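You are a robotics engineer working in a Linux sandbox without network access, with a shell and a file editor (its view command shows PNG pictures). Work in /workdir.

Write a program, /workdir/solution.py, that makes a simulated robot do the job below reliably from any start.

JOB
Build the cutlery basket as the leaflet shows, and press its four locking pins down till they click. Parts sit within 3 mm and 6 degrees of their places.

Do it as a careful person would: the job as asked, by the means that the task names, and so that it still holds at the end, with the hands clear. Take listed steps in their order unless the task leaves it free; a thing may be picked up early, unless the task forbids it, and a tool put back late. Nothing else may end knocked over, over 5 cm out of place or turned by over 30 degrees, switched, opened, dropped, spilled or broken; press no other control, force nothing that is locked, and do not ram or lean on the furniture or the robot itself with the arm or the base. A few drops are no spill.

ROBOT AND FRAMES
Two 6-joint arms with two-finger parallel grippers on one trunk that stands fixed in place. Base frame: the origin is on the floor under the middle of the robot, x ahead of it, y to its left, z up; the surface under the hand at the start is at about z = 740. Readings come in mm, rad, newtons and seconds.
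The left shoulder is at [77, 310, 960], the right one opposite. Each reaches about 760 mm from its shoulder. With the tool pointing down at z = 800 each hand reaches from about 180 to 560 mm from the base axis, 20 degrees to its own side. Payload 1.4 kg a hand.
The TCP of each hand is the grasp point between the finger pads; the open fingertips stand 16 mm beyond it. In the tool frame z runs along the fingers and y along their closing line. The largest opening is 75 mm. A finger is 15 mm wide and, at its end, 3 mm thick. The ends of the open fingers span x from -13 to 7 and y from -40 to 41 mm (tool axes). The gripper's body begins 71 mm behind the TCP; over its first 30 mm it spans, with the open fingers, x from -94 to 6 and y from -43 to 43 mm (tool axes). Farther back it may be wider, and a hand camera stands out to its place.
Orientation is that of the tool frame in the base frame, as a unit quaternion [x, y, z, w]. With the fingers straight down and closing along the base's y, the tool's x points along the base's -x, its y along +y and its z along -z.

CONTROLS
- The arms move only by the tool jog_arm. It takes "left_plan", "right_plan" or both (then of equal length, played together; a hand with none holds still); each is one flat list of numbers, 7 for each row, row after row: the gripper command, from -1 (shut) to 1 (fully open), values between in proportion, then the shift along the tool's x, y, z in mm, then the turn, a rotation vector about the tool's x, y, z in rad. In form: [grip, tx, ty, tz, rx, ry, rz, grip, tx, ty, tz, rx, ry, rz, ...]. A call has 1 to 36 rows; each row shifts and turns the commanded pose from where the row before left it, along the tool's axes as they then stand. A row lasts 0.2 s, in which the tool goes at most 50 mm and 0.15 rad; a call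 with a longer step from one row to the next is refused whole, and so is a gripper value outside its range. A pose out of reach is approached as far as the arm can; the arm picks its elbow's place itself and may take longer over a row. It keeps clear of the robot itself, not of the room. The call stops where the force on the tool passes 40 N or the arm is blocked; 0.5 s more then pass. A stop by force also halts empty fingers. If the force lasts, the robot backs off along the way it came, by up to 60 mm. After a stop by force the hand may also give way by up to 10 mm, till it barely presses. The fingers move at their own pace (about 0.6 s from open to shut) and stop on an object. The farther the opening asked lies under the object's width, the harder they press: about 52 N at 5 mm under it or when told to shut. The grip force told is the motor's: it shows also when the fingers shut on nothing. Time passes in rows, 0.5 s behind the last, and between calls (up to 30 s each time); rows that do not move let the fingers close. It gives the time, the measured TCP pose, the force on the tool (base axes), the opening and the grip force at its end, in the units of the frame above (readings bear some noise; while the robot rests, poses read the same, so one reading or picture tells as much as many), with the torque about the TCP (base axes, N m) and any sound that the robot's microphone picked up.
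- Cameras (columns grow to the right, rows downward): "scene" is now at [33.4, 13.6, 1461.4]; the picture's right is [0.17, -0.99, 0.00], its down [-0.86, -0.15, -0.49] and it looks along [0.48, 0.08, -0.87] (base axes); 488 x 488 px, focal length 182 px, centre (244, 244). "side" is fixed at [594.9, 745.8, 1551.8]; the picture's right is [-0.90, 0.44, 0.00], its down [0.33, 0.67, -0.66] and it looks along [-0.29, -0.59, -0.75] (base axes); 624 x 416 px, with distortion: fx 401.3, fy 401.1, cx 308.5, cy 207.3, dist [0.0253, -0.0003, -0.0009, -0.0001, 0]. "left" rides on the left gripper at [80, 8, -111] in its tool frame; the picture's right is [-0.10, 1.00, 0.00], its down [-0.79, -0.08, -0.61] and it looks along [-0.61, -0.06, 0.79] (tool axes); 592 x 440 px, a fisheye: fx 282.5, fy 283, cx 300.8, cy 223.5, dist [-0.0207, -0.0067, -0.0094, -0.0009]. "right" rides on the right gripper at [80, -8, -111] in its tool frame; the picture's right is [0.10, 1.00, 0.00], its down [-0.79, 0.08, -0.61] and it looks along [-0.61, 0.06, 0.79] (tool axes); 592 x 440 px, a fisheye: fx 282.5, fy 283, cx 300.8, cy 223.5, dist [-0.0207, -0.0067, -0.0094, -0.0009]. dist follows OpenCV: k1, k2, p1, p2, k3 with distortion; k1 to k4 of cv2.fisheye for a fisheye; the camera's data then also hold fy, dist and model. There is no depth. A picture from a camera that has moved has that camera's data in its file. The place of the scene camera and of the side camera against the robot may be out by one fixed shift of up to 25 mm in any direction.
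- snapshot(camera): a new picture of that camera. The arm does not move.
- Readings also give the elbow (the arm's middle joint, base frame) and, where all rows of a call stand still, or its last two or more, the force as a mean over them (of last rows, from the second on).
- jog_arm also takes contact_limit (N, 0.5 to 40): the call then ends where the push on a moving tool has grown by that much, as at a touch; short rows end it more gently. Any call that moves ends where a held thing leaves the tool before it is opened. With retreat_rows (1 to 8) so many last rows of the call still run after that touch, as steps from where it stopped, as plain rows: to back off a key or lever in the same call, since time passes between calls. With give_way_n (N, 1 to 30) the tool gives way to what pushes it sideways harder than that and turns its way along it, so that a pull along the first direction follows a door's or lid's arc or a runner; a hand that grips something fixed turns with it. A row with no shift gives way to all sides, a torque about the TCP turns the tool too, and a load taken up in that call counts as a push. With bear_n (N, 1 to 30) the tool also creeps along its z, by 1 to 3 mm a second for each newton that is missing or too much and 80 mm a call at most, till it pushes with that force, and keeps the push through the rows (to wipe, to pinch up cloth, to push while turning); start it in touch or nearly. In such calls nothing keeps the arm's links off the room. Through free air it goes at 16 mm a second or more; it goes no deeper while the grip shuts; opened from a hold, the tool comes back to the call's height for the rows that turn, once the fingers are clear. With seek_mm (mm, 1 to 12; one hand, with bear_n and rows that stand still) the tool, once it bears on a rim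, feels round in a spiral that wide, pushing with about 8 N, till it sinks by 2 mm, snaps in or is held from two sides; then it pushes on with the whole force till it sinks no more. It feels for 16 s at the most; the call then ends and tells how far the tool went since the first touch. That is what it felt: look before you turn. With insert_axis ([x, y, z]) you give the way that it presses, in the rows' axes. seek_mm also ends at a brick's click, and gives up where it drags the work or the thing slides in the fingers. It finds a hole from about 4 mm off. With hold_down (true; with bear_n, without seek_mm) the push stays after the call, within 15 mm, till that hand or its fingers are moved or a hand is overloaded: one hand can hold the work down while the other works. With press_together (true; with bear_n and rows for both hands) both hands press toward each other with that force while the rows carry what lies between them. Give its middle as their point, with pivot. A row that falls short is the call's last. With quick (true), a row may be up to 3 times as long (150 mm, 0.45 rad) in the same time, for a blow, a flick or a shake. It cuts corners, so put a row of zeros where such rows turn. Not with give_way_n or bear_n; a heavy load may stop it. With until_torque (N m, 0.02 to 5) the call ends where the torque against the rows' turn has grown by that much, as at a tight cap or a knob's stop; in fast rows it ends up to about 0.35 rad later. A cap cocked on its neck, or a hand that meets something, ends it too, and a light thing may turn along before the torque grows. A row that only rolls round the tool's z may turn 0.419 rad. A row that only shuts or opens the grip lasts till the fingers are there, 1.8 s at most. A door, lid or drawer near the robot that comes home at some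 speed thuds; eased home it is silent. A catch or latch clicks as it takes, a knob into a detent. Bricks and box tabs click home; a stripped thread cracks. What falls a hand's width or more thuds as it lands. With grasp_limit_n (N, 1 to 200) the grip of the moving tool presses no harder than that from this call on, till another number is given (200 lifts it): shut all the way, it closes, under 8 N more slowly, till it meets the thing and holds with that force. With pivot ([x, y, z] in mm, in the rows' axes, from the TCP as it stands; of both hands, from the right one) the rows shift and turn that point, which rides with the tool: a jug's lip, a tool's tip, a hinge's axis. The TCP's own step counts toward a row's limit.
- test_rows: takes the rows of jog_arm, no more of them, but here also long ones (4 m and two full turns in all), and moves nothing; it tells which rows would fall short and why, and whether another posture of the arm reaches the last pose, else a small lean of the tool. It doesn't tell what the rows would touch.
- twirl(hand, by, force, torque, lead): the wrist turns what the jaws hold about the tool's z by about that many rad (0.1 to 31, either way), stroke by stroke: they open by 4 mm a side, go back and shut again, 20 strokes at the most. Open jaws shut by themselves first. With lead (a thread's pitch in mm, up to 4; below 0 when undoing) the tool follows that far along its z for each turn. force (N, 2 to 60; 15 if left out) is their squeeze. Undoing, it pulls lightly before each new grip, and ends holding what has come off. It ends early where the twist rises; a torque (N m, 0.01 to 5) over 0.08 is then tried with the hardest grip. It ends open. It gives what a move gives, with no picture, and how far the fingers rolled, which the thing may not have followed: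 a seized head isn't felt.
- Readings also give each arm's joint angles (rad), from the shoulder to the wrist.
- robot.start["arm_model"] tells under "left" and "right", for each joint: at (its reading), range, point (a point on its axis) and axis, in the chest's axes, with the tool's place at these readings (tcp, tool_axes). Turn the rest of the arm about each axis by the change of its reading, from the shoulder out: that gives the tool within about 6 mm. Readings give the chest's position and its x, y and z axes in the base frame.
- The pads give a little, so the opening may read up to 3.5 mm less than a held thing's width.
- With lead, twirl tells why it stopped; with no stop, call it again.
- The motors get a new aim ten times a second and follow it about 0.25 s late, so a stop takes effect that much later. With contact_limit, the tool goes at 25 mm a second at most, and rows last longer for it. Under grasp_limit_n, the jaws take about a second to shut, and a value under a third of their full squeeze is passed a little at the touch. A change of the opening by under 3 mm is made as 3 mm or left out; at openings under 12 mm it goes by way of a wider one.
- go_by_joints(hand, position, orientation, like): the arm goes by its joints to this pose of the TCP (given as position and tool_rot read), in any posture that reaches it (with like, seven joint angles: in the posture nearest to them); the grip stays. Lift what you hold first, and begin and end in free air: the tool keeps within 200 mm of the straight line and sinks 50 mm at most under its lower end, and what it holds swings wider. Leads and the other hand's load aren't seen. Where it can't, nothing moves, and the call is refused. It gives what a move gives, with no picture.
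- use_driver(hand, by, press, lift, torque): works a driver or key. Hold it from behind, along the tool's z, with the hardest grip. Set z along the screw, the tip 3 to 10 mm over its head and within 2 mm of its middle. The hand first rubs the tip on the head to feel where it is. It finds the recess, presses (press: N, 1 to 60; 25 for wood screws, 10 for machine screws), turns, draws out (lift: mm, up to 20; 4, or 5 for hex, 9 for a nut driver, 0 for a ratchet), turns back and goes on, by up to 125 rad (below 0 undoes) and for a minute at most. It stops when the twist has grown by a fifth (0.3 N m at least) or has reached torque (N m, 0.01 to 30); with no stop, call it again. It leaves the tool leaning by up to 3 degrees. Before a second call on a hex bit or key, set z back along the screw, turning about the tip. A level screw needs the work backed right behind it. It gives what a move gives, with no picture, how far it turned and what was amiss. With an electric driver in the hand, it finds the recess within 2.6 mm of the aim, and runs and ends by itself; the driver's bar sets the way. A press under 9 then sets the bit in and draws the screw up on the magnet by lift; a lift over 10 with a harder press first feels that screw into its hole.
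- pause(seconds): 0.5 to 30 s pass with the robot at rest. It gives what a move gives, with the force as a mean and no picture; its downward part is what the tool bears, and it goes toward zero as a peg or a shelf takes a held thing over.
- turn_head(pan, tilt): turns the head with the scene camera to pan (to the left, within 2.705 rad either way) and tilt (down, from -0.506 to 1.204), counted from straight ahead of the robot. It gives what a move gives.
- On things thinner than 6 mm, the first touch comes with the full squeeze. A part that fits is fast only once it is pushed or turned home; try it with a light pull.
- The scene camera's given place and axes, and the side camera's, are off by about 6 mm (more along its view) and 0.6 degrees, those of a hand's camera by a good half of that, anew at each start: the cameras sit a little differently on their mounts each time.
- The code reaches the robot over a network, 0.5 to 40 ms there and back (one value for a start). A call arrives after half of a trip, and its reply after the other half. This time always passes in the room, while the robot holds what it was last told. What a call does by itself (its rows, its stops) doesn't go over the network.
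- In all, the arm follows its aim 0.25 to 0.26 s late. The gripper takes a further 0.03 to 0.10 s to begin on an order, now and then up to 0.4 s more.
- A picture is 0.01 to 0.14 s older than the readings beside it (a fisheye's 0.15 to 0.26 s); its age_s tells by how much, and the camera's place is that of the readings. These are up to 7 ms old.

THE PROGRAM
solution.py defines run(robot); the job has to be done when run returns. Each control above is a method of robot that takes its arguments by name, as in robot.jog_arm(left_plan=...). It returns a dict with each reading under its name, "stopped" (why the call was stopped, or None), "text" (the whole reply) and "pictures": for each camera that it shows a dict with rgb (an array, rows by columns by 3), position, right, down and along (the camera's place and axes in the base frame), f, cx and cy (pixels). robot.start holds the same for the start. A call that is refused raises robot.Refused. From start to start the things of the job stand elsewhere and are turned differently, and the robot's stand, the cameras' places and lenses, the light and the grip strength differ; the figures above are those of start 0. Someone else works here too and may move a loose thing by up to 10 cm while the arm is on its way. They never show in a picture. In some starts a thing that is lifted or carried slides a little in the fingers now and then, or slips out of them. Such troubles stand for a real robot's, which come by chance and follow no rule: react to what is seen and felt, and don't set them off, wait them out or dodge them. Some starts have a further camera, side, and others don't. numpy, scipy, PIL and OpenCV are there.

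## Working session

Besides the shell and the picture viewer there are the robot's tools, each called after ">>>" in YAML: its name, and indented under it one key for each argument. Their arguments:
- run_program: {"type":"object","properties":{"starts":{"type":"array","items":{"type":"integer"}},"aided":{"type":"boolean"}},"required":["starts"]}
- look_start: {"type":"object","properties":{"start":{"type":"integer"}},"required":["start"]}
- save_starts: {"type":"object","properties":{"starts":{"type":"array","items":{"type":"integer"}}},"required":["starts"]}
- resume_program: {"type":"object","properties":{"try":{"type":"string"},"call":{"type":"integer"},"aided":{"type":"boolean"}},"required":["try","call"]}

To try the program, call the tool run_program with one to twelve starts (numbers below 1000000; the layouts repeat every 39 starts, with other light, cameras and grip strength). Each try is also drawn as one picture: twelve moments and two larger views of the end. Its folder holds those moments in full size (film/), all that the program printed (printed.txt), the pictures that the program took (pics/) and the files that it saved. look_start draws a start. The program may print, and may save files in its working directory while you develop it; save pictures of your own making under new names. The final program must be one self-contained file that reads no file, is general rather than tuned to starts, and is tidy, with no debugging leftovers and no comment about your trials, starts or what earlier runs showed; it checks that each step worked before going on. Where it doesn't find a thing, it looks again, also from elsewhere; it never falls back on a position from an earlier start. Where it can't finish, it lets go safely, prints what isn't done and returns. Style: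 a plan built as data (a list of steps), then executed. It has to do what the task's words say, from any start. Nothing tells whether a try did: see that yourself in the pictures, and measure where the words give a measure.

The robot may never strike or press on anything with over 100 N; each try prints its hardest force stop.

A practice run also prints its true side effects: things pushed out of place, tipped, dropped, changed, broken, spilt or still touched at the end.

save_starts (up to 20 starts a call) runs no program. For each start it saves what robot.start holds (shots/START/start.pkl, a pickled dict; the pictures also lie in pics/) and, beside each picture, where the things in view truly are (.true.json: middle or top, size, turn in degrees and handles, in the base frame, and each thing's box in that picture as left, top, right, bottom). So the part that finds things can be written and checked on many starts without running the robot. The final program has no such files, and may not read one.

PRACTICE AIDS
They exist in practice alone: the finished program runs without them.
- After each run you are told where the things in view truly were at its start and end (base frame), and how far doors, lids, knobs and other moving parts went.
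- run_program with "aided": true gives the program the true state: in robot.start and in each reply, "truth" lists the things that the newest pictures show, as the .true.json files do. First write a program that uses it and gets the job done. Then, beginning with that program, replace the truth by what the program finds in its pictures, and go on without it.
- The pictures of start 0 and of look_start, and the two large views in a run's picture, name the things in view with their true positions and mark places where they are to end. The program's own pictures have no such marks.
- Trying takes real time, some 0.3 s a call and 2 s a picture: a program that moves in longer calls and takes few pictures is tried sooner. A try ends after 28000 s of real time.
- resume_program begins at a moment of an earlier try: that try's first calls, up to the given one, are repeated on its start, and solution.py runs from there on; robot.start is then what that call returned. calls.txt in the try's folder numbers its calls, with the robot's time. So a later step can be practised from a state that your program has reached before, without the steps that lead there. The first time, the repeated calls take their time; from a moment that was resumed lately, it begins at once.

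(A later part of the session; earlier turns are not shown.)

```bash
cd /workdir; ls; wc -l src/*.py; cat src/a_base.py src/b_models.py
```

```text
dev
pics
runs
shots
solution.py
src
start0
tr.py
tr2.py
  198 src/a_base.py
  271 src/b_models.py
  194 src/c_view.py
  248 src/d_world.py
  244 src/e_find.py
  130 src/f_arm.py
  112 src/g_plan.py
  119 src/h_grips.py
  212 src/i_work.py
   93 src/j_job.py
 1821 total
"""Builds the cutlery basket: dividers, corner posts, top rail and locking pins.

The arms' readings are only roughly true, so everything is measured with the hand
cameras.  A Kalman filter holds the poses of all things, of the parts in the fingers and
the errors of both arms, and fits the things' edges to every picture.  Lengths are in mm.
"""
import itertools
from dataclasses import dataclass

import cv2
import numpy as np
from scipy.spatial.transform import Rotation

TABLE = 740.0
X, Y, Z = np.eye(3)
DEG = np.pi / 180


class Trouble(Exception):
    """A step did not work out."""


# ---------------------------------------------------------------- poses

def rot(vector):
    vector = np.array(vector, float)
    return Rotation.from_rotvec(vector.reshape(-1, 3)).as_matrix().reshape(vector.shape + (3,))


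def rotvec(matrix):
    return Rotation.from_matrix(np.array(matrix)).as_rotvec()


def frame(axes=np.eye(3), origin=(0, 0, 0)):
    axes, origin = np.asarray(axes, float), np.asarray(origin, float)
    pose = np.zeros(np.broadcast_shapes(axes.shape[:-2], origin.shape[:-1]) + (4, 4))
    pose[..., :3, :3], pose[..., :3, 3], pose[..., 3, 3] = axes, origin, 1
    return pose


def at(x=0.0, y=0.0, z=0.0, yaw=0.0):
    return frame(rot(Z * yaw), (x, y, z))


def turned(vector):
    return frame(rot(vector))


def moved(pose, step):
    return frame(origin=step) @ pose


def inverse(pose):
    return np.linalg.inv(pose)


def apply(pose, points):
    return np.asarray(points, float) @ np.swapaxes(pose[..., :3, :3], -1, -2) + (
        pose[..., None, :3, 3] if pose.ndim > 2 else pose[:3, 3])


def yaw_of(pose):
    return np.arctan2(pose[1, 0], pose[0, 0])


def wrap(angle, period=2 * np.pi):
    return (angle + period / 2) % period - period / 2


def norm(vectors):
    return np.linalg.norm(vectors, axis=-1)


def unit(vectors):
    vectors = np.asarray(vectors, float)
    return vectors / (norm(vectors)[..., None] + 1e-12)


def dot(a, b):
    return (a * b).sum(-1)


def angle_between(a, b):
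    return np.arccos(np.clip(dot(unit(a), unit(b)), -1, 1))


def along(axis, origin=(0, 0, 0)):
    """Frames whose z is the given axis."""
    axis = unit(axis)
    side = unit(np.cross(np.where(abs(axis[..., 2:]) > 0.9, -X, Z), axis))
    return frame(np.stack([np.cross(side, axis), side, axis], -1), origin)


def adjoint(pose):
    """Turns a small motion in a frame's own axes into one about the base's origin."""
    axes = pose[..., :3, :3]
    return np.block([[axes, np.cross(pose[..., :3, 3:], axes, axis=-2)], [0 * axes, axes]])


def between(a, b, shares):
    shares = np.asarray(shares, float)[:, None]
    turn = rotvec(a[:3, :3].T @ b[:3, :3])
    return frame(a[:3, :3] @ rot(shares * turn), a[:3, 3] + shares * (b[:3, 3] - a[:3, 3]))


def combos(*lists):
    return np.array(list(itertools.product(*lists)), float)


# ---------------------------------------------------------------- kinematics

MIRROR = np.diag([1.0, -1.0, 1.0, 1.0])
SHOULDER = np.array([60.0, -300.0, 960.1])
SHOULDER_OUT, UPPER_ARM, WRIST, HAND, TCP_OFFSET = 20.0, 264.0, 74.0, 166.3, 44.0
FOREARM, FOREARM_BEND = np.hypot(245, 60), np.arctan2(60, 245)
JOINT_LOW = np.array([-2.583, -1.536, 0.40, -1.536, 0.035, -2.059])
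JOINT_HIGH = np.array([3.019, 2.059, 3.054, 1.536, 3.107, 2.059])


def sided(side, pose):
    """The left arm is the mirror image of the right one."""
    return MIRROR @ pose @ MIRROR if side == "left" else pose


def wrist_axes(swing, pitch, lean):
    out = np.stack([np.cos(swing), np.sin(swing), 0 * swing], -1)
    across = np.cross(Z, out)
    ahead = np.sin(pitch)[..., None] * out + np.cos(pitch)[..., None] * Z
    hinge = np.cross(across, ahead)
    sin, cos = np.sin(lean)[..., None], np.cos(lean)[..., None]
    return out, across, ahead, np.stack([hinge, sin * across - cos * ahead, sin * ahead + cos * across], -1)


def chain(side, q):
    """The tool's pose, and a point and the axis of each joint."""
    q = np.moveaxis(np.asarray(q, float), -1, 0)
    out, across, ahead, axes = wrist_axes(q[0], q[1] + q[2] + q[3], q[4])

    def link(length, angle):
        return length * (np.sin(angle)[..., None] * out + np.cos(angle)[..., None] * Z)

    shoulder = SHOULDER + SHOULDER_OUT * out
    elbow = shoulder + link(UPPER_ARM, q[1])
    wrist = elbow + link(FOREARM, q[1] + q[2] - FOREARM_BEND)
    centre = wrist + WRIST * ahead
    tool = axes @ rot(q[5][..., None] * Z)
    pose = frame(tool, centre + HAND * tool[..., 2] + TCP_OFFSET * tool[..., 0])
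    points = np.stack([SHOULDER + 0 * out, shoulder, elbow, wrist, centre, centre], -2)
    hinges = np.stack([Z + 0 * out, across, across, across, axes[..., 0], axes[..., 2]], -2)
    if side == "left":
        points, hinges = points * [1, -1, 1], hinges * [-1, 1, -1]
    return sided(side, pose), points, hinges


def forward(side, q):
    return chain(side, q)[0]


def joint_motions(side, q):
    """The motion about the base's origin that each joint gives (6 by 6)."""
    _, points, hinges = chain(side, q)
    return np.concatenate([np.cross(points, hinges), hinges], -1).swapaxes(-1, -2)


def solve_joints(side, pose):
    """Joint angles for tool poses, and how far (rad) they keep from the joints' ends."""
    pose = sided(side, pose)
    tool_x, tool_z = pose[..., :3, 0], pose[..., :3, 2]
    centre = pose[..., :3, 3] - HAND * tool_z - TCP_OFFSET * tool_x - SHOULDER
    swing = np.arctan2(centre[..., 1], centre[..., 0])
    out = np.stack([np.cos(swing), np.sin(swing), 0 * swing], -1)
    pitch = np.arctan2(dot(tool_z, out), tool_z[..., 2]) % (2 * np.pi)
    lean = np.arccos(np.clip(dot(tool_z, np.cross(Z, out)), -1, 1))
    axes = wrist_axes(swing, pitch, lean)[3]
    roll = np.arctan2(dot(tool_x, axes[..., 1]), dot(tool_x, axes[..., 0]))
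    reach = dot(centre, out) - SHOULDER_OUT - WRIST * np.sin(pitch)
    rise = centre[..., 2] - WRIST * np.cos(pitch)
    cos = (reach ** 2 + rise ** 2 - UPPER_ARM ** 2 - FOREARM ** 2) / (2 * UPPER_ARM * FOREARM)
    bend = np.arccos(np.clip(cos, -1, 1))
    lift = np.arctan2(reach, rise) - np.arctan2(FOREARM * np.sin(bend), UPPER_ARM + FOREARM * np.cos(bend))
    elbow = bend + FOREARM_BEND
    q = np.stack([swing, lift, elbow, pitch - lift - elbow, lean, roll], -1)
    return q, np.minimum(q - JOINT_LOW, JOINT_HIGH - q).min(-1) - np.maximum(cos - 1, 0)


def gravity_loads(side, q):
    """The weight's torque on each joint, in rough units (kg m)."""
    pose, points, hinges = chain(side, q)
    elbow, wrist, centre = (points[..., i, :] for i in (2, 3, 4))
    masses = [(2, 1.3, (points[..., 1, :] + elbow) / 2), (3, 1.0, (elbow + wrist) / 2), (4, 0.45, (wrist + centre) / 2),
              (6, 0.8, centre + 60 * pose[..., :3, 2] + 8 * pose[..., :3, 0])]
    loads = np.zeros(np.shape(q))
    for joints, mass, place in masses:
        torque = dot(np.cross(place[..., None, :] - points, -Z), hinges)
        loads[..., :joints] += mass / 1000 * torque[..., :joints]
    return loads


# ---------------------------------------------------------------- the things' shapes

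BLUE, YELLOW, RED, WHITE, GREY, STEEL, DARK = range(7)

BASKET_HALF, BASKET_HIGH, FLOOR = np.array([140.0, 105.0]), 70.0, 4.0
WALL, RIBBED_WALL = 6.0, 12.0
CORNERS = combos((-126, 126), (-91, 91))
LONG_SLOTS, SHORT_SLOTS = (-33.2, 33.2), (-67.25, 0.0, 67.25)
DIVIDER_HIGH, DIVIDER_THICK = 76.0, 4.0
RAIL_HIGH, RAIL_BAR = 14.0, 15.5
POST_LONG, POST_RADIUS, SPIGOT_RADIUS, BORE_RADIUS = 71.0, 11.4, 7.5, 4.0
SPIGOT = 12.5
SHOULDER_AT = POST_LONG / 2 - SPIGOT
PIN_LONG, PIN_RADIUS, HEAD_RADIUS, HEAD_HIGH = 98.0, 3.5, 11.8, 15.5
TRAY_HALF, TRAY_FLOOR, TRAY_RIM = np.array([170.4, 135.5]), 4.0, 11.0
RACK_HALF, RACK_HOLES = 93.7, (-75.0, -25.0, 25.0, 75.0)
POST_RACK_Y, POST_RACK_HIGH, PIN_RACK_Y, PIN_RACK_HIGH = 27.5, 21.0, -27.0, 44.0
CLIP_ROWS = (-90.0, -45.0, 0.0, 45.0, 90.0)
LEAFLET_WIDE, LEAFLET_HIGH, LEAFLET_LEAN = 420.0, 297.0, 30 * DEG


class Shape:
    """Boxes and upright cylinders that fill a thing, and points on its edges.

    An edge point holds its place, its tangent, the normals of the two faces that meet
    there, its colour, and whether it also shows where it is no outline (the first face
    is then the brighter one)."""

    def __init__(self, colour):
        self.colour = colour
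        self.solids = np.zeros((0, 8))
        self.edges = np.zeros((0, 14))
        self.barrels = []

    def solid(self, low, high, round_=False, colour=None):
        low, high = np.minimum(low, high), np.maximum(low, high)
        row = [*(low + high) / 2, *(high - low) / 2, round_, self.colour if colour is None else colour]
        self.solids = np.vstack([self.solids, row])

    def _add(self, places, tangents, first, second, colour, crease):
        columns = np.broadcast_arrays(places, tangents, first, second)
        tags = np.tile([self.colour if colour is None else colour, crease], (len(places), 1))
        self.edges = np.vstack([self.edges, np.hstack([*columns, tags])])

    def line(self, a, b, first, second, step=5.0, colour=None, crease=False):
        a, b = np.array(a, float), np.array(b, float)
        count = max(1, round(norm(b - a) / step))
        shares = (np.arange(count) + 0.5)[:, None] / count
        self._add(a + shares * (b - a), unit(b - a), first, second, colour, crease)

    def ring(self, centre, radius, first=Z, hole=False, count=16, colour=None, crease=False):
        angles = np.arange(count) * 2 * np.pi / count
        out = np.stack([np.cos(angles), np.sin(angles), 0 * angles], -1)
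        self._add(centre + radius * out, np.cross(Z, out), first, -out if hole else out, colour, crease)

    def oblong(self, centre, half, first=Z, hole=False, cut=(5, 5), **look):
        for sign, (out, run, k) in itertools.product((-1, 1), ((X, Y, 0), (Y, X, 1))):
            middle, reach = centre + sign * half[k] * out, (half[1 - k] - cut[k]) * run
            self.line(middle - reach, middle + reach, first, out * (-sign if hole else sign), **look)

    def barrel(self, low, high, radius, xy=(0, 0), colour=None, step=4.0, fill=True):
        colour = self.colour if colour is None else colour
        count = max(1, round((high - low - 2) / step))
        heights = low + 1 + (np.arange(count) + 0.5) / count * (high - low - 2)
        self.barrels += [(*xy, z, radius, colour) for z in heights]
        if fill:
            self.solid((xy[0] - radius, xy[1] - radius, low), (xy[0] + radius, xy[1] + radius, high), True, colour)

    def balls(self):
        """Balls (x, y, z, radius) that roughly fill the shape."""
        balls = []
        for row in self.solids:
            radius = row[3:6].min()
            spans = [np.linspace(-half, half, 1 + int(np.ceil(half / 11))) for half in row[3:6] - radius]
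            balls += [(*place, radius) for place in row[:3] + combos(*spans)]
        return np.array(balls)

    def outline(self, eye):
        """The edge points that show from a place, each with the way out of its face."""
        place, tangent, first, second = (self.edges[:, i:i + 3] for i in (0, 3, 6, 9))
        sight = unit(eye - place)
        a, b = dot(first, sight), dot(second, sight)
        crease = self.edges[:, 13] > 0
        shows = np.where(crease, a > 0.12, (a * b < 0) | ((np.minimum(a, b) < 0.03) & (np.maximum(a, b) > 0)))
        out = np.where((a > b)[:, None] | crease[:, None], second, first)
        rows = np.hstack([place, tangent, out, self.edges[:, 12:13], (crease & (b > 0))[:, None]])[shows]
        if self.barrels:
            barrels = np.array(self.barrels)
            away = (eye - barrels[:, :3]) * [1, 1, 0]
            cos = np.minimum(barrels[:, 3] / (norm(away) + 1e-9), 1)[:, None]
            for sign in (-1, 1):
                out = cos * unit(away) + sign * np.sqrt(1 - cos ** 2) * np.cross(Z, unit(away))
                sides = np.hstack([barrels[:, :3] + barrels[:, 3:4] * out, Z + 0 * out, out, barrels[:, 4:], 0 * cos])
                rows = np.vstack([rows, sides[cos[:, 0] < 0.9]])
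        return rows


def frame_shape(high, wall):
    """What basket and rail share: four walls, and corner blocks with a hole in each."""
    shape = Shape(BLUE)
    x, y = BASKET_HALF
    for sign in (-1, 1):
        shape.solid((-112, sign * (y - wall), 0), (112, sign * y, high))
        shape.solid((sign * (x - wall), -77, 0), (sign * x, 77, high))
    shape.oblong(high * Z, BASKET_HALF, crease=True)
    shape.oblong(high * Z, BASKET_HALF - wall, hole=True, cut=(30 - wall, 30 - wall), crease=True)
    for corner in CORNERS:
        sx, sy = np.sign(corner)
        shape.solid((*corner - 14, 0), (*corner + 14, high))
        shape.ring((*corner, high), 7.45, hole=True, crease=True)
        shape.line((sx * 112, sy * 81, high), (sx * 112, sy * (y - wall - 1), high), Z, -sx * X, 4, crease=True)
        shape.line((sx * 116, sy * 77, high), (sx * (x - wall - 1), sy * 77, high), Z, -sy * Y, 4, crease=True)
    return shape


def basket_shape():
    shape = frame_shape(BASKET_HIGH, WALL)
    shape.solid((*-BASKET_HALF, 0), (*BASKET_HALF, FLOOR))
    shape.oblong(0.7 * Z, BASKET_HALF - 0.5, -Z, step=10)
    for corner in CORNERS:
        shape.barrel(0, BASKET_HIGH, 5, np.sign(corner) * (BASKET_HALF - 5), step=6, fill=False)
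    return shape


def divider_shape(length, colour, notches):
    shape = Shape(colour)
    half, thick = length / 2, DIVIDER_THICK / 2
    shape.solid((-half, -thick, 0), (half, thick, DIVIDER_HIGH))
    ends = [-half, *(x + side * 5 for x in notches for side in (-1, 1)), half]
    for sign in (-1, 1):
        for a, b in zip(ends[::2], ends[1::2]):
            shape.line((a + 2, sign * thick, DIVIDER_HIGH), (b - 2, sign * thick, DIVIDER_HIGH), Z, sign * Y, 6)
        shape.line((-half + 4, sign * thick, 0), (half - 4, sign * thick, 0), -Z, sign * Y, 10)
        for end in (-1, 1):
            shape.line((end * half, sign * thick, 4), (end * half, sign * thick, DIVIDER_HIGH - 2), end * X, sign * Y, 4)
        shape.line((sign * half, -1.2, DIVIDER_HIGH), (sign * half, 1.2, DIVIDER_HIGH), Z, sign * X, 0.6)
    return shape


def post_shape():
    """The origin is at the middle."""
    shape = Shape(GREY)
    end = POST_LONG / 2
    shape.barrel(-SHOULDER_AT, SHOULDER_AT, POST_RADIUS, step=3)
    shape.solid((-SPIGOT_RADIUS, -SPIGOT_RADIUS, 1 - end), (SPIGOT_RADIUS, SPIGOT_RADIUS, end - 1), True)
    for sign in (-1, 1):
        shape.barrel(*sorted((sign * SHOULDER_AT, sign * (end - 2))), SPIGOT_RADIUS, step=2.5, fill=False)
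        shape.ring(sign * SHOULDER_AT * Z, POST_RADIUS, sign * Z, count=20)
        shape.ring(sign * (end - 1) * Z, SPIGOT_RADIUS - 0.6, sign * Z)
        shape.ring(sign * end * Z, BORE_RADIUS, sign * Z, hole=True, count=12, crease=True)
    return shape


def pin_shape():
    """The origin is at the tip."""
    shape = Shape(RED)
    neck = PIN_LONG - HEAD_HIGH
    shape.barrel(2, neck, PIN_RADIUS, colour=STEEL, step=3)
    shape.barrel(neck, PIN_LONG - 2, HEAD_RADIUS, step=2.5)
    shape.ring(neck * Z, HEAD_RADIUS, -Z, count=28)
    shape.ring((PIN_LONG - 2) * Z, HEAD_RADIUS, count=28)
    shape.ring(0.7 * Z, PIN_RADIUS - 0.7, -Z, count=12, colour=STEEL)
    return shape


def tray_shape(racks):
    shape = Shape(DARK)
    x, y = TRAY_HALF
    shape.solid((-x, -y, 0), (x, y, TRAY_FLOOR))
    for sign in (-1, 1):
        shape.solid((-x, sign * (y - 4), 0), (x, sign * y, TRAY_RIM))
        shape.solid((sign * (x - 4), -y, 0), (sign * x, y, TRAY_RIM))
    shape.oblong(TRAY_RIM * Z, TRAY_HALF, cut=(20, 20), step=12)
    for y, half, high, hole in racks:
        shape.solid((-RACK_HALF, y - half, 0), (RACK_HALF, y + half, high), colour=WHITE)
        shape.oblong(np.array([0, y, high]), (RACK_HALF, half), colour=WHITE, crease=True)
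        for x in RACK_HOLES:
            shape.ring((x, y, high), hole, hole=True, count=12, colour=WHITE, crease=True)
    return shape


def leaflet_shape():
    """The origin is at the middle of the lower edge; z runs up the sheet, x into it."""
    shape = Shape(WHITE)
    half = LEAFLET_WIDE / 2
    shape.solid((0, -half, 0), (30, half, LEAFLET_HIGH))
    for z, out in ((0, -Z), (LEAFLET_HIGH, Z)):
        shape.line((0, -half, z), (0, half, z), -X, out, 8, crease=True)
    for sign in (-1, 1):
        shape.line((0, sign * half, 0), (0, sign * half, LEAFLET_HIGH), -X, sign * Y, 8, crease=True)
    return shape


SHAPES = {
    "basket": basket_shape(),
    "rail": frame_shape(RAIL_HIGH, RAIL_BAR),
    "long divider": divider_shape(266, YELLOW, SHORT_SLOTS),
    "short divider": divider_shape(196, WHITE, ()),
    "post": post_shape(),
    "pin": pin_shape(),
    "rail tray": tray_shape([(POST_RACK_Y, 18.3, POST_RACK_HIGH, 8.4), (PIN_RACK_Y, 15.6, PIN_RACK_HIGH, 4.9)]),
    "divider tray": tray_shape([]),
    "leaflet": leaflet_shape(),
}

# The right hand's fingers in tool axes, y counting outward from the pad: the back's outline, and the pad's far edge.
FINGER_BACKS = {-1: [(6.4, 0, 14.2), (7.8, 2.1, 12), (7.7, 5.05, -4.7), (8, 6.7, -14.6), (7.5, 22.3, -51.4), (5.3, 23.95, -62)],
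                1: [(5.8, 0, 15.3), (8.1, 1.2, 11.35), (8, 4.35, -6.2), (8.2, 5.85, -15), (8.2, 22.7, -55.5), (8, 22.9, -62.4)]}
FINGER_PADS = {-1: [(-17.3, 0.5, 4.4), (-37, 1.5, -20.5)], 1: [(-17.6, 0.4, 4.4), (-44, 1.3, -30)]}


def finger_lines(side, opening):
    for sign in (-1, 1):
        way = sign if side == "right" else -sign
        yield way, *(np.array(line[sign]) * [1, way, 1] + way * opening / 2 * Y for line in (FINGER_BACKS, FINGER_PADS))


def fingers_shape(side, opening):
    shape = Shape(DARK)
    to_camera = unit(X - Z)
    for way, back, pad in finger_lines(side, opening):
        shape.line(back[0], back[1], to_camera, Z, 1.0, crease=True)
        for a, b in zip(back[1:], back[2:]):
            shape.line(a, b, to_camera, way * Y, 2.5, crease=True)
        if opening > 18:
            shape.line(*pad, to_camera, -way * Y, 3.0, crease=True)
    return shape


def rod_shape(radius, low, high):
    shape = Shape(DARK)
    shape.barrel(low, high, radius)
    return shape


def stand_shape():
    """The plate that carries both arms, their feet, and the head's mast with room to spare."""
    shape = Shape(DARK)
    shape.solid((-60, -450, 838), (195, 450, 896))
    for y in (-300, 300):
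        shape.barrel(896, 1000, 50, (SHOULDER[0], y))
    shape.barrel(896, 1600, 75, (-35, 0))
    return shape


# A finger in slices along the tool's z: the slice's place, its far edge and its thickness.
FINGER_SLICES = ((13.8, -14, 3.6), (4, -19.5, 4.4), (-7, -26, 5.6), (-19, -35, 9), (-34, -47, 15.5), (-50, -62, 22))
STAND, UPPER_ARM_ROD, FOREARM_ROD, WRIST_MOTOR = stand_shape(), rod_shape(42, 0, 300), rod_shape(52, -40, 260), rod_shape(38, -30, 98)


def gripper_shape(side, opening):
    shape = Shape(DARK)
    for (z, far, thick), way in itertools.product(FINGER_SLICES, (-1, 1)):
        shape.solid((far, way * opening / 2, min(z + 7, 16)), (8, way * (opening / 2 + thick), z - 7))
    shape.solid((-94, -60, -101), (8, 60, -55))
    shape.barrel(-280, -101, 33, (-TCP_OFFSET, 0))
    y = 9 if side == "left" else -9
    shape.solid((-20, y - 9, -138), (75, y + 9, -118))
    shape.solid((70, y - 15, -140), (107, y + 15, -103))
    return shape


def gripper_balls(side, opening):
    """Balls that cover the fingers closely and the rest with some room to spare."""
    fingers = [(x, way * (opening + thick) / 2, z, thick / 2 + 0.4) for z, far, thick in FINGER_SLICES for way in (-1, 1)
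               for x in np.linspace(far + thick / 2, 7.5 - thick / 2, 4)]
    camera = 9 if side == "left" else -9
    body = [(x, y, -66, 18) for x, y in combos(np.linspace(-84, -3, 4), np.linspace(-50, 50, 5))]
    body += [(x, y, -88, 24) for x, y in combos((-78, -10), (-28, 0, 28))]
    body += [(-TCP_OFFSET, 0, z, 42) for z in (-120, -170)] + [(x, camera, -128, 20) for x in (10, 35, 60)]
    return np.array(fingers + body + [(88, camera, -121, 28)])
```

```bash
cd /workdir; cat src/c_view.py src/d_world.py
```

```text
# ---------------------------------------------------------------- pictures

def nudged(pose, step):
    return pose @ frame(rot(step[3:]), step[:3])


def root_of(cov):
    values, vectors = np.linalg.eigh(cov)
    return vectors * np.sqrt(np.maximum(values, 1e-14))


def tint(rgb, colour):
    """How much pixels have of a colour."""
    red, green, blue = rgb[..., 0], rgb[..., 1], rgb[..., 2]
    if colour == BLUE:
        return blue - red
    if colour == YELLOW:
        return (red + green) / 2 - blue
    if colour == RED:
        return red - green
    return rgb.min(-1) if colour == WHITE else -rgb.max(-1)


class Solids:
    """Boxes and cylinders, each with its pose."""

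    def __init__(self, placed):
        placed = [(shape.solids, pose) for shape, pose in placed]
        self.rows = np.vstack([np.zeros((0, 8))] + [rows for rows, _ in placed])
        self.axes = np.vstack([np.zeros((0, 3, 3))] + [np.tile(pose[:3, :3], (len(rows), 1, 1)) for rows, pose in placed])
        self.centres = np.vstack([np.zeros((0, 3))] + [apply(pose, rows[:, :3]) for rows, pose in placed])
        self.halves, self.round = self.rows[:, 3:6], self.rows[:, 6] > 0

    def _local(self, points):
        flat = points.reshape(-1, 3) @ self.axes.transpose(1, 0, 2).reshape(3, -1)
        return flat.reshape(points.shape[:-1] + self.centres.shape) - np.einsum("si,sij->sj", self.centres, self.axes)

    def hide(self, eye, points, margin=0.0):
        """Which points lie behind a solid."""
        start = self._local(eye)
        way = self._local(points) - start + 1e-9
        halves = self.halves + margin
        first, second = (-halves - start) / way, (halves - start) / way
        enter, leave = np.minimum(first, second).max(-1), np.maximum(first, second).min(-1)
        square = dot(way[..., :2], way[..., :2])
        middle = -dot(start[..., :2], way[..., :2]) / square
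        spread = middle ** 2 - (dot(start[..., :2], start[..., :2]) - halves[:, 0] ** 2) / square
        spread = np.sign(spread) * np.sqrt(abs(spread))
        enter = np.where(self.round, np.maximum(enter, middle - spread), enter)
        leave = np.where(self.round, np.minimum(leave, middle + spread), leave)
        return ((enter < leave) & (leave > 0) & (enter < 1)).any(-1)

    def distance(self, points):
        """How far points are from the nearest solid."""
        local = abs(self._local(points))
        gaps = local - self.halves
        gaps[..., self.round, 0] = norm(local[..., self.round, :2]) - self.halves[self.round, 0]
        gaps[..., self.round, 1] = -1e3
        return (norm(np.maximum(gaps, 0)) + np.minimum(gaps.max(-1), 0)).min(-1, initial=1e3)


@dataclass
class Fit:
    """A shape fitted to a picture: the step from the guess, and what the edges tell of it."""
    step: np.ndarray
    weight: np.ndarray
    pull: np.ndarray
    points: int = 0
    support: float = 0.0
    used: bool = False

    @property
    def leap(self):
        return norm(self.step[:3]) / 2 + 100 * norm(self.step[3:5])


class View:
    """A picture from a hand's fisheye camera."""
    STEP = 0.5

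    def __init__(self, picture):
        self.rgb = cv2.GaussianBlur(np.asarray(picture["rgb"], np.float32), (0, 0), 0.6)
        self.focal = np.array([picture["f"], picture["fy"]])
        self.centre = np.array([picture["cx"], picture["cy"]])
        self.dist = picture["dist"]
        axes = rot(rotvec(np.transpose([picture["right"], picture["down"], picture["along"]])))
        self.pose = self.told_pose = frame(axes, picture["position"])
        self.hand, self.opening = None, 0.0
        rows, columns = np.indices(self.rgb.shape[:2])
        self.lens = (np.hypot(columns - self.centre[0], rows - self.centre[1]) < 277).astype(np.float32)
        self.lens[:2] = self.lens[-2:] = self.lens[:, :2] = self.lens[:, -2:] = 0
        self.free = self.lens

    def project(self, points):
        """Pixels of points that are given in the camera's frame."""
        radius = np.hypot(points[..., 0], points[..., 1]) + 1e-9
        angle = np.minimum(np.arctan2(radius, points[..., 2]), 1.25)
        bent = angle * np.polyval([*self.dist[::-1], 1], angle * angle)
        return self.centre + self.focal * points[..., :2] * (bent / radius)[..., None]

    def pixels(self, points):
        return self.project(apply(inverse(self.pose), points))

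    @staticmethod
    def sample(image, pixels):
        flat = pixels.reshape(-1, 2).astype(np.float32)
        padded = np.vstack([flat, np.zeros((-len(flat) % 256 or 256, 2), np.float32)]).reshape(-1, 256, 2)
        values = cv2.remap(image, padded, None, cv2.INTER_LINEAR)
        return values.reshape((-1,) + image.shape[2:])[:len(flat)].reshape(pixels.shape[:-1] + image.shape[2:])

    def outline(self, shape, pose, others, mask):
        """A shape's edge points in sight: pixel, normal, pixels per step of the pose, and their rows."""
        eye = self.pose[:3, 3]
        local = inverse(pose) @ self.pose
        rows = shape.outline(local[:3, 3])
        place, tangent, out = rows[:, :3], rows[:, 3:6], rows[:, 6:9]
        sight = unit(local[:3, 3] - place)
        across = np.cross(sight, tangent)
        steep = norm(across) > 0.2
        across = unit(across) * np.sign(dot(across, out))[:, None]
        pixel, ahead, aside = (self.project(apply(inverse(local), p)) for p in (place, place + tangent / 4, place + across / 4))
        normal = unit((ahead - pixel)[:, ::-1] * [1, -1])
        gain = 4 * dot(aside - pixel, normal)
        normal *= np.sign(gain)[:, None]
        keep = steep & (self.sample(mask, pixel) > 0.99)
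        probe = apply(pose, place + 0.4 * across + 1.5 * sight)
        keep[keep] = ~Solids([(shape, pose)]).hide(eye, probe[keep], -0.1)
        keep[keep] = ~others.hide(eye, probe[keep], 0.6)
        slopes = abs(gain)[:, None] * np.hstack([across, np.cross(place, across)])
        return pixel[keep], normal[keep], slopes[keep], rows[keep]

    def edges_near(self, pixel, normal, colours, reach, mask):
        """For each offset along the normals, the nearest edge of the right look and its strength."""
        offsets = np.arange(-reach - 2, reach + 2.1, self.STEP)
        places = pixel[:, None] + offsets[:, None] * normal[:, None]
        rgb = self.sample(self.rgb, places)
        contrast = np.zeros((len(pixel), len(offsets) - 6))
        slope = np.zeros_like(contrast)
        for colour in np.unique(colours):
            mine = colours == colour
            line = rgb[mine]
            inside, outside = line[:, :-6], line[:, 6:]
            if colour in (GREY, STEEL):
                slope[mine] = norm(line[:, 2:-4] - line[:, 4:-2])
                plain = np.clip((0.42 - np.ptp(inside, axis=-1) / (inside.max(-1) + 20)) / 0.12, 0, 1)
                contrast[mine] = 2.4 * slope[mine] * plain / (np.maximum(inside, outside).mean(-1) + 25)
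            else:
                amount = tint(line, colour)
                slope[mine] = amount[:, 2:-4] - amount[:, 4:-2]
                level = np.maximum(abs(amount[:, :-6]), abs(amount[:, 6:]))
                coloured = np.clip(amount[:, :-6] / (inside.max(-1) + 15) / 0.15 - 1, 0, 1) if colour < WHITE else 1
                contrast[mine] = 2 * slope[mine] * coloured / (level + 25)
        left, middle, right = slope[:, :-2], slope[:, 1:-1], slope[:, 2:]
        strength = np.clip((contrast[:, 1:-1] - 0.07) / 0.2, 0, 1)
        peak = (middle >= left) & (middle > right) & (strength > 0) & (self.sample(mask, places[:, 4:-4]) > 0.99)
        place = offsets[4:-4] + self.STEP * (right - left) / (2 * np.maximum(2 * middle - left - right, 1e-6))
        index = np.arange(peak.shape[1])
        before = np.maximum.accumulate(np.where(peak, index, -999), axis=1)
        after = np.minimum.accumulate(np.where(peak, index, 999)[:, ::-1], axis=1)[:, ::-1]
        nearest = np.clip(np.where(index - before < after - index, before, after), 0, index[-1])
        return np.take_along_axis(place * peak, nearest, 1), np.take_along_axis(strength * peak, nearest, 1)

    def fit(self, shape, pose, cov, others, mask=None):
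        """Fits a shape's edges, starting from a pose that is known as well as cov tells."""
        mask = self.free if mask is None else mask
        root, found, dice = root_of(cov), np.zeros(6), np.random.default_rng(0)
        for spread in (1.0, 0.25, 0.0):
            pixel, normal, slopes, rows = self.outline(shape, nudged(pose, root @ found), others, mask)
            if len(pixel) < 6:
                return Fit(np.zeros(6), np.zeros((6, 6)), np.zeros(6))
            gains = slopes @ root
            doubt = spread * np.percentile(norm(gains), 80)
            reach = int(np.clip(3 * doubt + 3, 3, 50))
            places, strengths = self.edges_near(pixel, normal, rows[:, 9], reach, mask)
            tries = found + 1.3 * spread * dice.normal(size=(int(np.clip(10 * doubt, 1, 70)), 6))
            tries[0] = found
            products = (gains[:, :, None] * gains[:, None]).reshape(-1, 36)
            points = np.arange(len(pixel))
            worth = min(1.0, 60 / len(pixel))
            for blur in np.geomspace(max(1.2, 0.7 * doubt), 0.7, 9 if spread else 4):
                shifts = (tries - found) @ gains.T
                index = np.clip(np.rint((shifts + reach) / self.STEP).astype(int), 0, places.shape[1] - 1)
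                edge = places[points, index]
                near = strengths[points, index] * np.exp(-0.5 * ((edge - shifts) / (1.3 * blur)) ** 2)
                weights = near * worth / blur ** 2
                pulls = (weights * (edge + gains @ found)) @ gains
                tries = np.linalg.solve((weights @ products).reshape(-1, 6, 6) + np.eye(6), pulls[..., None])[..., 0]
            best = np.argmax(worth * near.sum(1) - 0.4 * dot(tries, tries))
            guess, found = root @ found, tries[best]
        weights = weights[best]
        return Fit(root @ found, slopes.T @ (weights[:, None] * slopes), (weights * (edge[best] + slopes @ guess)) @ slopes,
                   len(pixel), near[best].mean())


# ---------------------------------------------------------------- the filter

# How far an arm may be out: the joints' zeros, their sag under weight, the arm's foot and the tool's
# place; then the rest, which changes slowly with posture, and the gears' play, which changes fast.
ARM_DOUBT = np.array([[0.008, 0.01, 0.006, 0.037, 0.022, 0.04], [0, 0.007, 0.005, 0.1, 0.2, 0],
                      [8.5, 2, 1, 0.005, 0.012, 0.001], [0.7, 0.5, 3.5, 0.001, 0.002, 0.005],
                      [0.7, 0.7, 0.5, 0.003, 0.0035, 0.002], [0.0024, 0.0006, 0.0006, 0.001, 0.001, 0.001]])
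DRIFT_TRAVEL, PLAY_TRAVEL = 0.6, 0.015
MOUNT_DOUBT = np.array([2.2, 2.2, 3.8, 0.005, 0.005, 0.005])
EDGE_DOUBT = np.diag(np.repeat([0.15, 0.0007], 3) ** 2)
MIDDLE = np.array([400.0, 0.0, 750.0])


def doubts(level, height, tilt, yaw):
    return np.array([level, level, height, tilt, tilt, yaw])


def corrected(pose, error):
    return frame(rot(error[..., 3:]) @ pose[..., :3, :3], pose[..., :3, 3] + error[..., :3])


class Thing:
    """Its pose is given in the base frame or, while a hand holds it, in that tool's frame."""

    def __init__(self, kind, pose, index, base):
        self.kind, self.shape, self.own_pose, self.index = kind, SHAPES[kind], pose, index
        self.base, self.hand = base, None
        self.fit = None

    @property
    def pose(self):
        return self.hand.tool() @ self.own_pose if self.hand else self.own_pose

    @property
    def place(self):
        return self.pose[:3, 3]

    def rides_on(self, other):
        return self is other or (self.base is not None and self.base.rides_on(other))


class Hand:
    """What is known of an arm: its readings, and how far the truth lies from them."""

    def __init__(self, side, world, start):
        self.side, self.world, self.outward = side, world, 1 if side == "left" else -1
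        self.errors = np.zeros(ARM_DOUBT.size)
        self.index, self.mount_index = world.grow(ARM_DOUBT.ravel()), world.grow(MOUNT_DOUBT)
        self.joints = np.delete(start[side + "_joint angles"], 2)
        self.read(start)
        self.mount = self.told_mount = inverse(self.read_pose) @ View(start["pictures"][side]).told_pose
        world.hands.append(self)
        slopes = np.zeros((3, len(world.cov)))
        slopes[:, self.index] = self.error_terms(np.array([0.3, 0.4, 1.5, 1.1, np.pi / 2, 0]))[:3]
        world.update(slopes, np.eye(3) / 3.5 ** 2, np.zeros(3))

    def read(self, reply):
        pose = forward(self.side, np.delete(reply[self.side + "_joint angles"], 2))
        pose[:3, 3] = reply[self.side + "_position"]
        self._arrive(pose, max(0.0, reply[self.side + "_opening"]))

    def recall(self, view):
        """Takes the arm to be where it was when it took a picture."""
        self._arrive(view.told_pose @ inverse(self.told_mount), view.opening)
        view.pose = self.camera()

    def _arrive(self, pose, opening):
        joints = solve_joints(self.side, pose)[0]
        travel = abs(joints - self.joints)
        kept = np.exp(-np.concatenate([np.full(6, norm(travel) / DRIFT_TRAVEL), travel / PLAY_TRAVEL]))
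        self.errors[-12:] *= kept
        self.world.fade(self.index[-12:], kept, ARM_DOUBT[-2:].ravel())
        self.joints, self.opening, self.read_pose, self.terms = joints, opening, pose, self.error_terms(joints)

    def error_terms(self, joints):
        """The TCP's shift and the tool's turn that each of the arm's errors gives."""
        pose, motions = forward(self.side, joints), joint_motions(self.side, joints)
        here = frame(origin=pose[..., :3, 3])
        terms = [motions, motions * gravity_loads(self.side, joints)[..., None, :],
                 adjoint(frame(origin=MIDDLE)), adjoint(pose), adjoint(here), motions]
        return adjoint(inverse(here)) @ np.concatenate(np.broadcast_arrays(*terms), -1)

    def tool(self):
        return corrected(self.read_pose, self.terms @ self.errors)

    def tool_at(self, joints):
        return corrected(forward(self.side, joints), self.error_terms(joints) @ self.errors)

    def joints_for(self, pose):
        """What the joints will read when the tool is truly at a pose, and how far that is from their ends."""
        joints, margin = solve_joints(self.side, corrected(pose, -self.terms @ self.errors))
        for _ in range(2):
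            joints, margin = solve_joints(self.side, corrected(pose, -self.error_terms(joints) @ self.errors))
        return joints, margin

    def parts(self):
        """The shapes that make up the arm, with their poses."""
        _, (_, shoulder, elbow, wrist, centre, _), hinges = chain(self.side, self.joints)
        return [(gripper_shape(self.side, self.opening), self.tool()), (UPPER_ARM_ROD, along(elbow - shoulder, shoulder)),
                (FOREARM_ROD, along(elbow - wrist, wrist + 20 * Z)), (WRIST_MOTOR, along(self.outward * hinges[4], centre))]

    def camera(self):
        return self.tool() @ self.mount

    def motion(self, of_camera=False):
        """How the tool or the camera moves with the filter's state."""
        motion = np.zeros((6, len(self.world.cov)))
        motion[:, self.index] = adjoint(frame(origin=self.tool()[:3, 3])) @ self.terms
        if of_camera:
            motion[:, self.mount_index] = adjoint(self.camera())
        return motion

    def mask(self, view):
        """The part of a picture that the gripper leaves free."""
        covered = np.zeros(view.lens.shape, np.uint8)
        for way, back, pad in finger_lines(self.side, self.opening):
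            corners = np.vstack([back, pad[0] + 2.2 * (pad[1] - pad[0]), pad[0], back[0] - 19 * X])
            outline = view.project(apply(inverse(self.mount), corners))
            cv2.fillPoly(covered, [np.rint(outline).astype(np.int32)], 1)
            covered[int(outline[len(back) - 1, 1]):, 105:495] = 1
        return view.lens * (cv2.dilate(covered, np.ones((7, 7), np.uint8)) == 0)


class World:
    """The poses of all things and the arms' errors, with their joint covariance."""

    def __init__(self):
        self.cov = np.zeros((0, 0))
        self.things, self.hands = [], []
        self.fixtures = [(STAND, np.eye(4))]

    def grow(self, sigmas):
        index = len(self.cov) + np.arange(len(sigmas))
        self.cov = np.pad(self.cov, (0, len(sigmas)))
        self.cov[index, index] = np.square(sigmas)
        return index

    def fade(self, index, kept, sigmas):
        self.cov[index] *= kept[:, None]
        self.cov[:, index] *= kept
        self.cov[index, index] += (1 - kept ** 2) * sigmas ** 2

    def of(self, *kinds):
        return [thing for thing in self.things if thing.kind in kinds]

    def solids(self, without=()):
        """All things and arms but those named."""
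        arms = [part for hand in self.hands if hand not in without for part in hand.parts()]
        return Solids([(thing.shape, thing.pose) for thing in self.things if thing not in without] + arms + self.fixtures)

    def motion(self, thing):
        motion = thing.hand.motion() if thing.hand else np.zeros((6, len(self.cov)))
        motion[:, thing.index] = adjoint(thing.pose)
        return motion

    def _tie(self, thing, pose, motion, sigmas):
        """From now on the thing's error is that motion, and a doubt of its own."""
        link = np.eye(len(self.cov))
        link[thing.index] = np.linalg.solve(adjoint(pose), motion)
        self.cov = link @ self.cov @ link.T
        self.cov[thing.index, thing.index] += np.square(sigmas)

    def add(self, kind, pose, sigmas, base=None):
        thing = Thing(kind, pose, self.grow(np.zeros(6)), base)
        self.things.append(thing)
        self.put(thing, pose, sigmas, base)
        return thing

    def put(self, thing, pose, sigmas, base=None):
        """Forgets where a thing was; it is now believed to be at this pose, resting on base."""
        self._tie(thing, pose, self.motion(base) if base else np.zeros((6, len(self.cov))), sigmas)
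        thing.own_pose, thing.base, thing.hand = pose, base, None

    def hand_over(self, thing, hand, sigmas, base=None):
        """A hand takes the thing, or with None lets go of it."""
        pose = thing.pose
        self._tie(thing, pose, self.motion(thing) - (hand.motion() if hand else 0), sigmas)
        thing.own_pose, thing.hand, thing.base = inverse(hand.tool()) @ pose if hand else pose, hand, base

    def regrip(self, thing, pose, spread):
        """The held thing now has this pose in the tool, give or take spread times a unit error."""
        self.cov[thing.index], self.cov[:, thing.index] = 0, 0
        self.cov[np.ix_(thing.index, thing.index)] = spread @ spread.T
        thing.own_pose = pose

    def loosen(self, thing, sigmas):
        """The thing may have moved by so much, with all that rests on it."""
        spread = np.zeros((len(self.cov), 6))
        for rider in self.things:
            if rider.rides_on(thing):
                spread[rider.index] = adjoint(inverse(rider.pose) @ thing.pose) * sigmas
        self.cov += spread @ spread.T

    def displace(self, thing, pose, sigmas):
        """The thing is believed to have gone to this pose, with all that rests on it."""
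        change = pose @ inverse(thing.pose)
        for rider in self.things:
            if rider.rides_on(thing):
                rider.own_pose = change @ rider.own_pose
        self.loosen(thing, sigmas)

    def update(self, slopes, weight, pull):
        """Takes in a measurement of slopes @ state, given by its normal equations."""
        cross = self.cov @ slopes.T
        gain = cross @ np.linalg.inv(np.eye(len(pull)) + weight @ slopes @ cross)
        self.cov -= gain @ weight @ cross.T
        self.cov = (self.cov + self.cov.T) / 2
        step = gain @ pull
        for thing in self.things:
            thing.own_pose = nudged(thing.own_pose, step[thing.index])
        for hand in self.hands:
            hand.errors += step[hand.index]
            hand.mount = nudged(hand.mount, step[hand.mount_index])

    def match(self, view, shape, pose, motion, others, mask=None, least=0.35):
        """Fits a shape to a picture and, where enough of its edges show, learns from that."""
        view.pose = view.hand.camera()
        slopes = np.linalg.solve(adjoint(pose), motion - view.hand.motion(of_camera=True))
        fit = view.fit(shape, pose, slopes @ self.cov @ slopes.T + EDGE_DOUBT, others, mask)
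        if fit.points >= 12 and fit.support > least + 2.5 / fit.points:
            soften = np.linalg.inv(np.eye(6) + fit.weight @ EDGE_DOUBT * (1 + fit.leap ** 2))
            self.update(slopes, soften @ fit.weight, soften @ fit.pull)
            fit.used = True
        return fit

    def match_thing(self, view, thing, least=0.35):
        return self.match(view, thing.shape, thing.pose, self.motion(thing), self.solids([thing, view.hand]), None, least)

    def view_of(self, hand, picture):
        """A picture just taken; the fingers in it tell how the camera sits."""
        view = View(picture)
        view.hand, view.opening = hand, hand.opening
        hand.recall(view)
        held = Solids([(thing.shape, thing.pose) for thing in self.things if thing.hand is hand])
        self.match(view, fingers_shape(hand.side, hand.opening), hand.tool(), hand.motion(), held, view.lens, 0.45)
        view.free, view.pose = hand.mask(view), hand.camera()
        return view

    def see(self, view, things):
        view.hand.recall(view)
        for thing in things:
            for _ in range(3):
                thing.fit = self.match_thing(view, thing)
                if not thing.fit.used or thing.fit.leap < 3:
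                    break
        view.pose = view.hand.camera()
```

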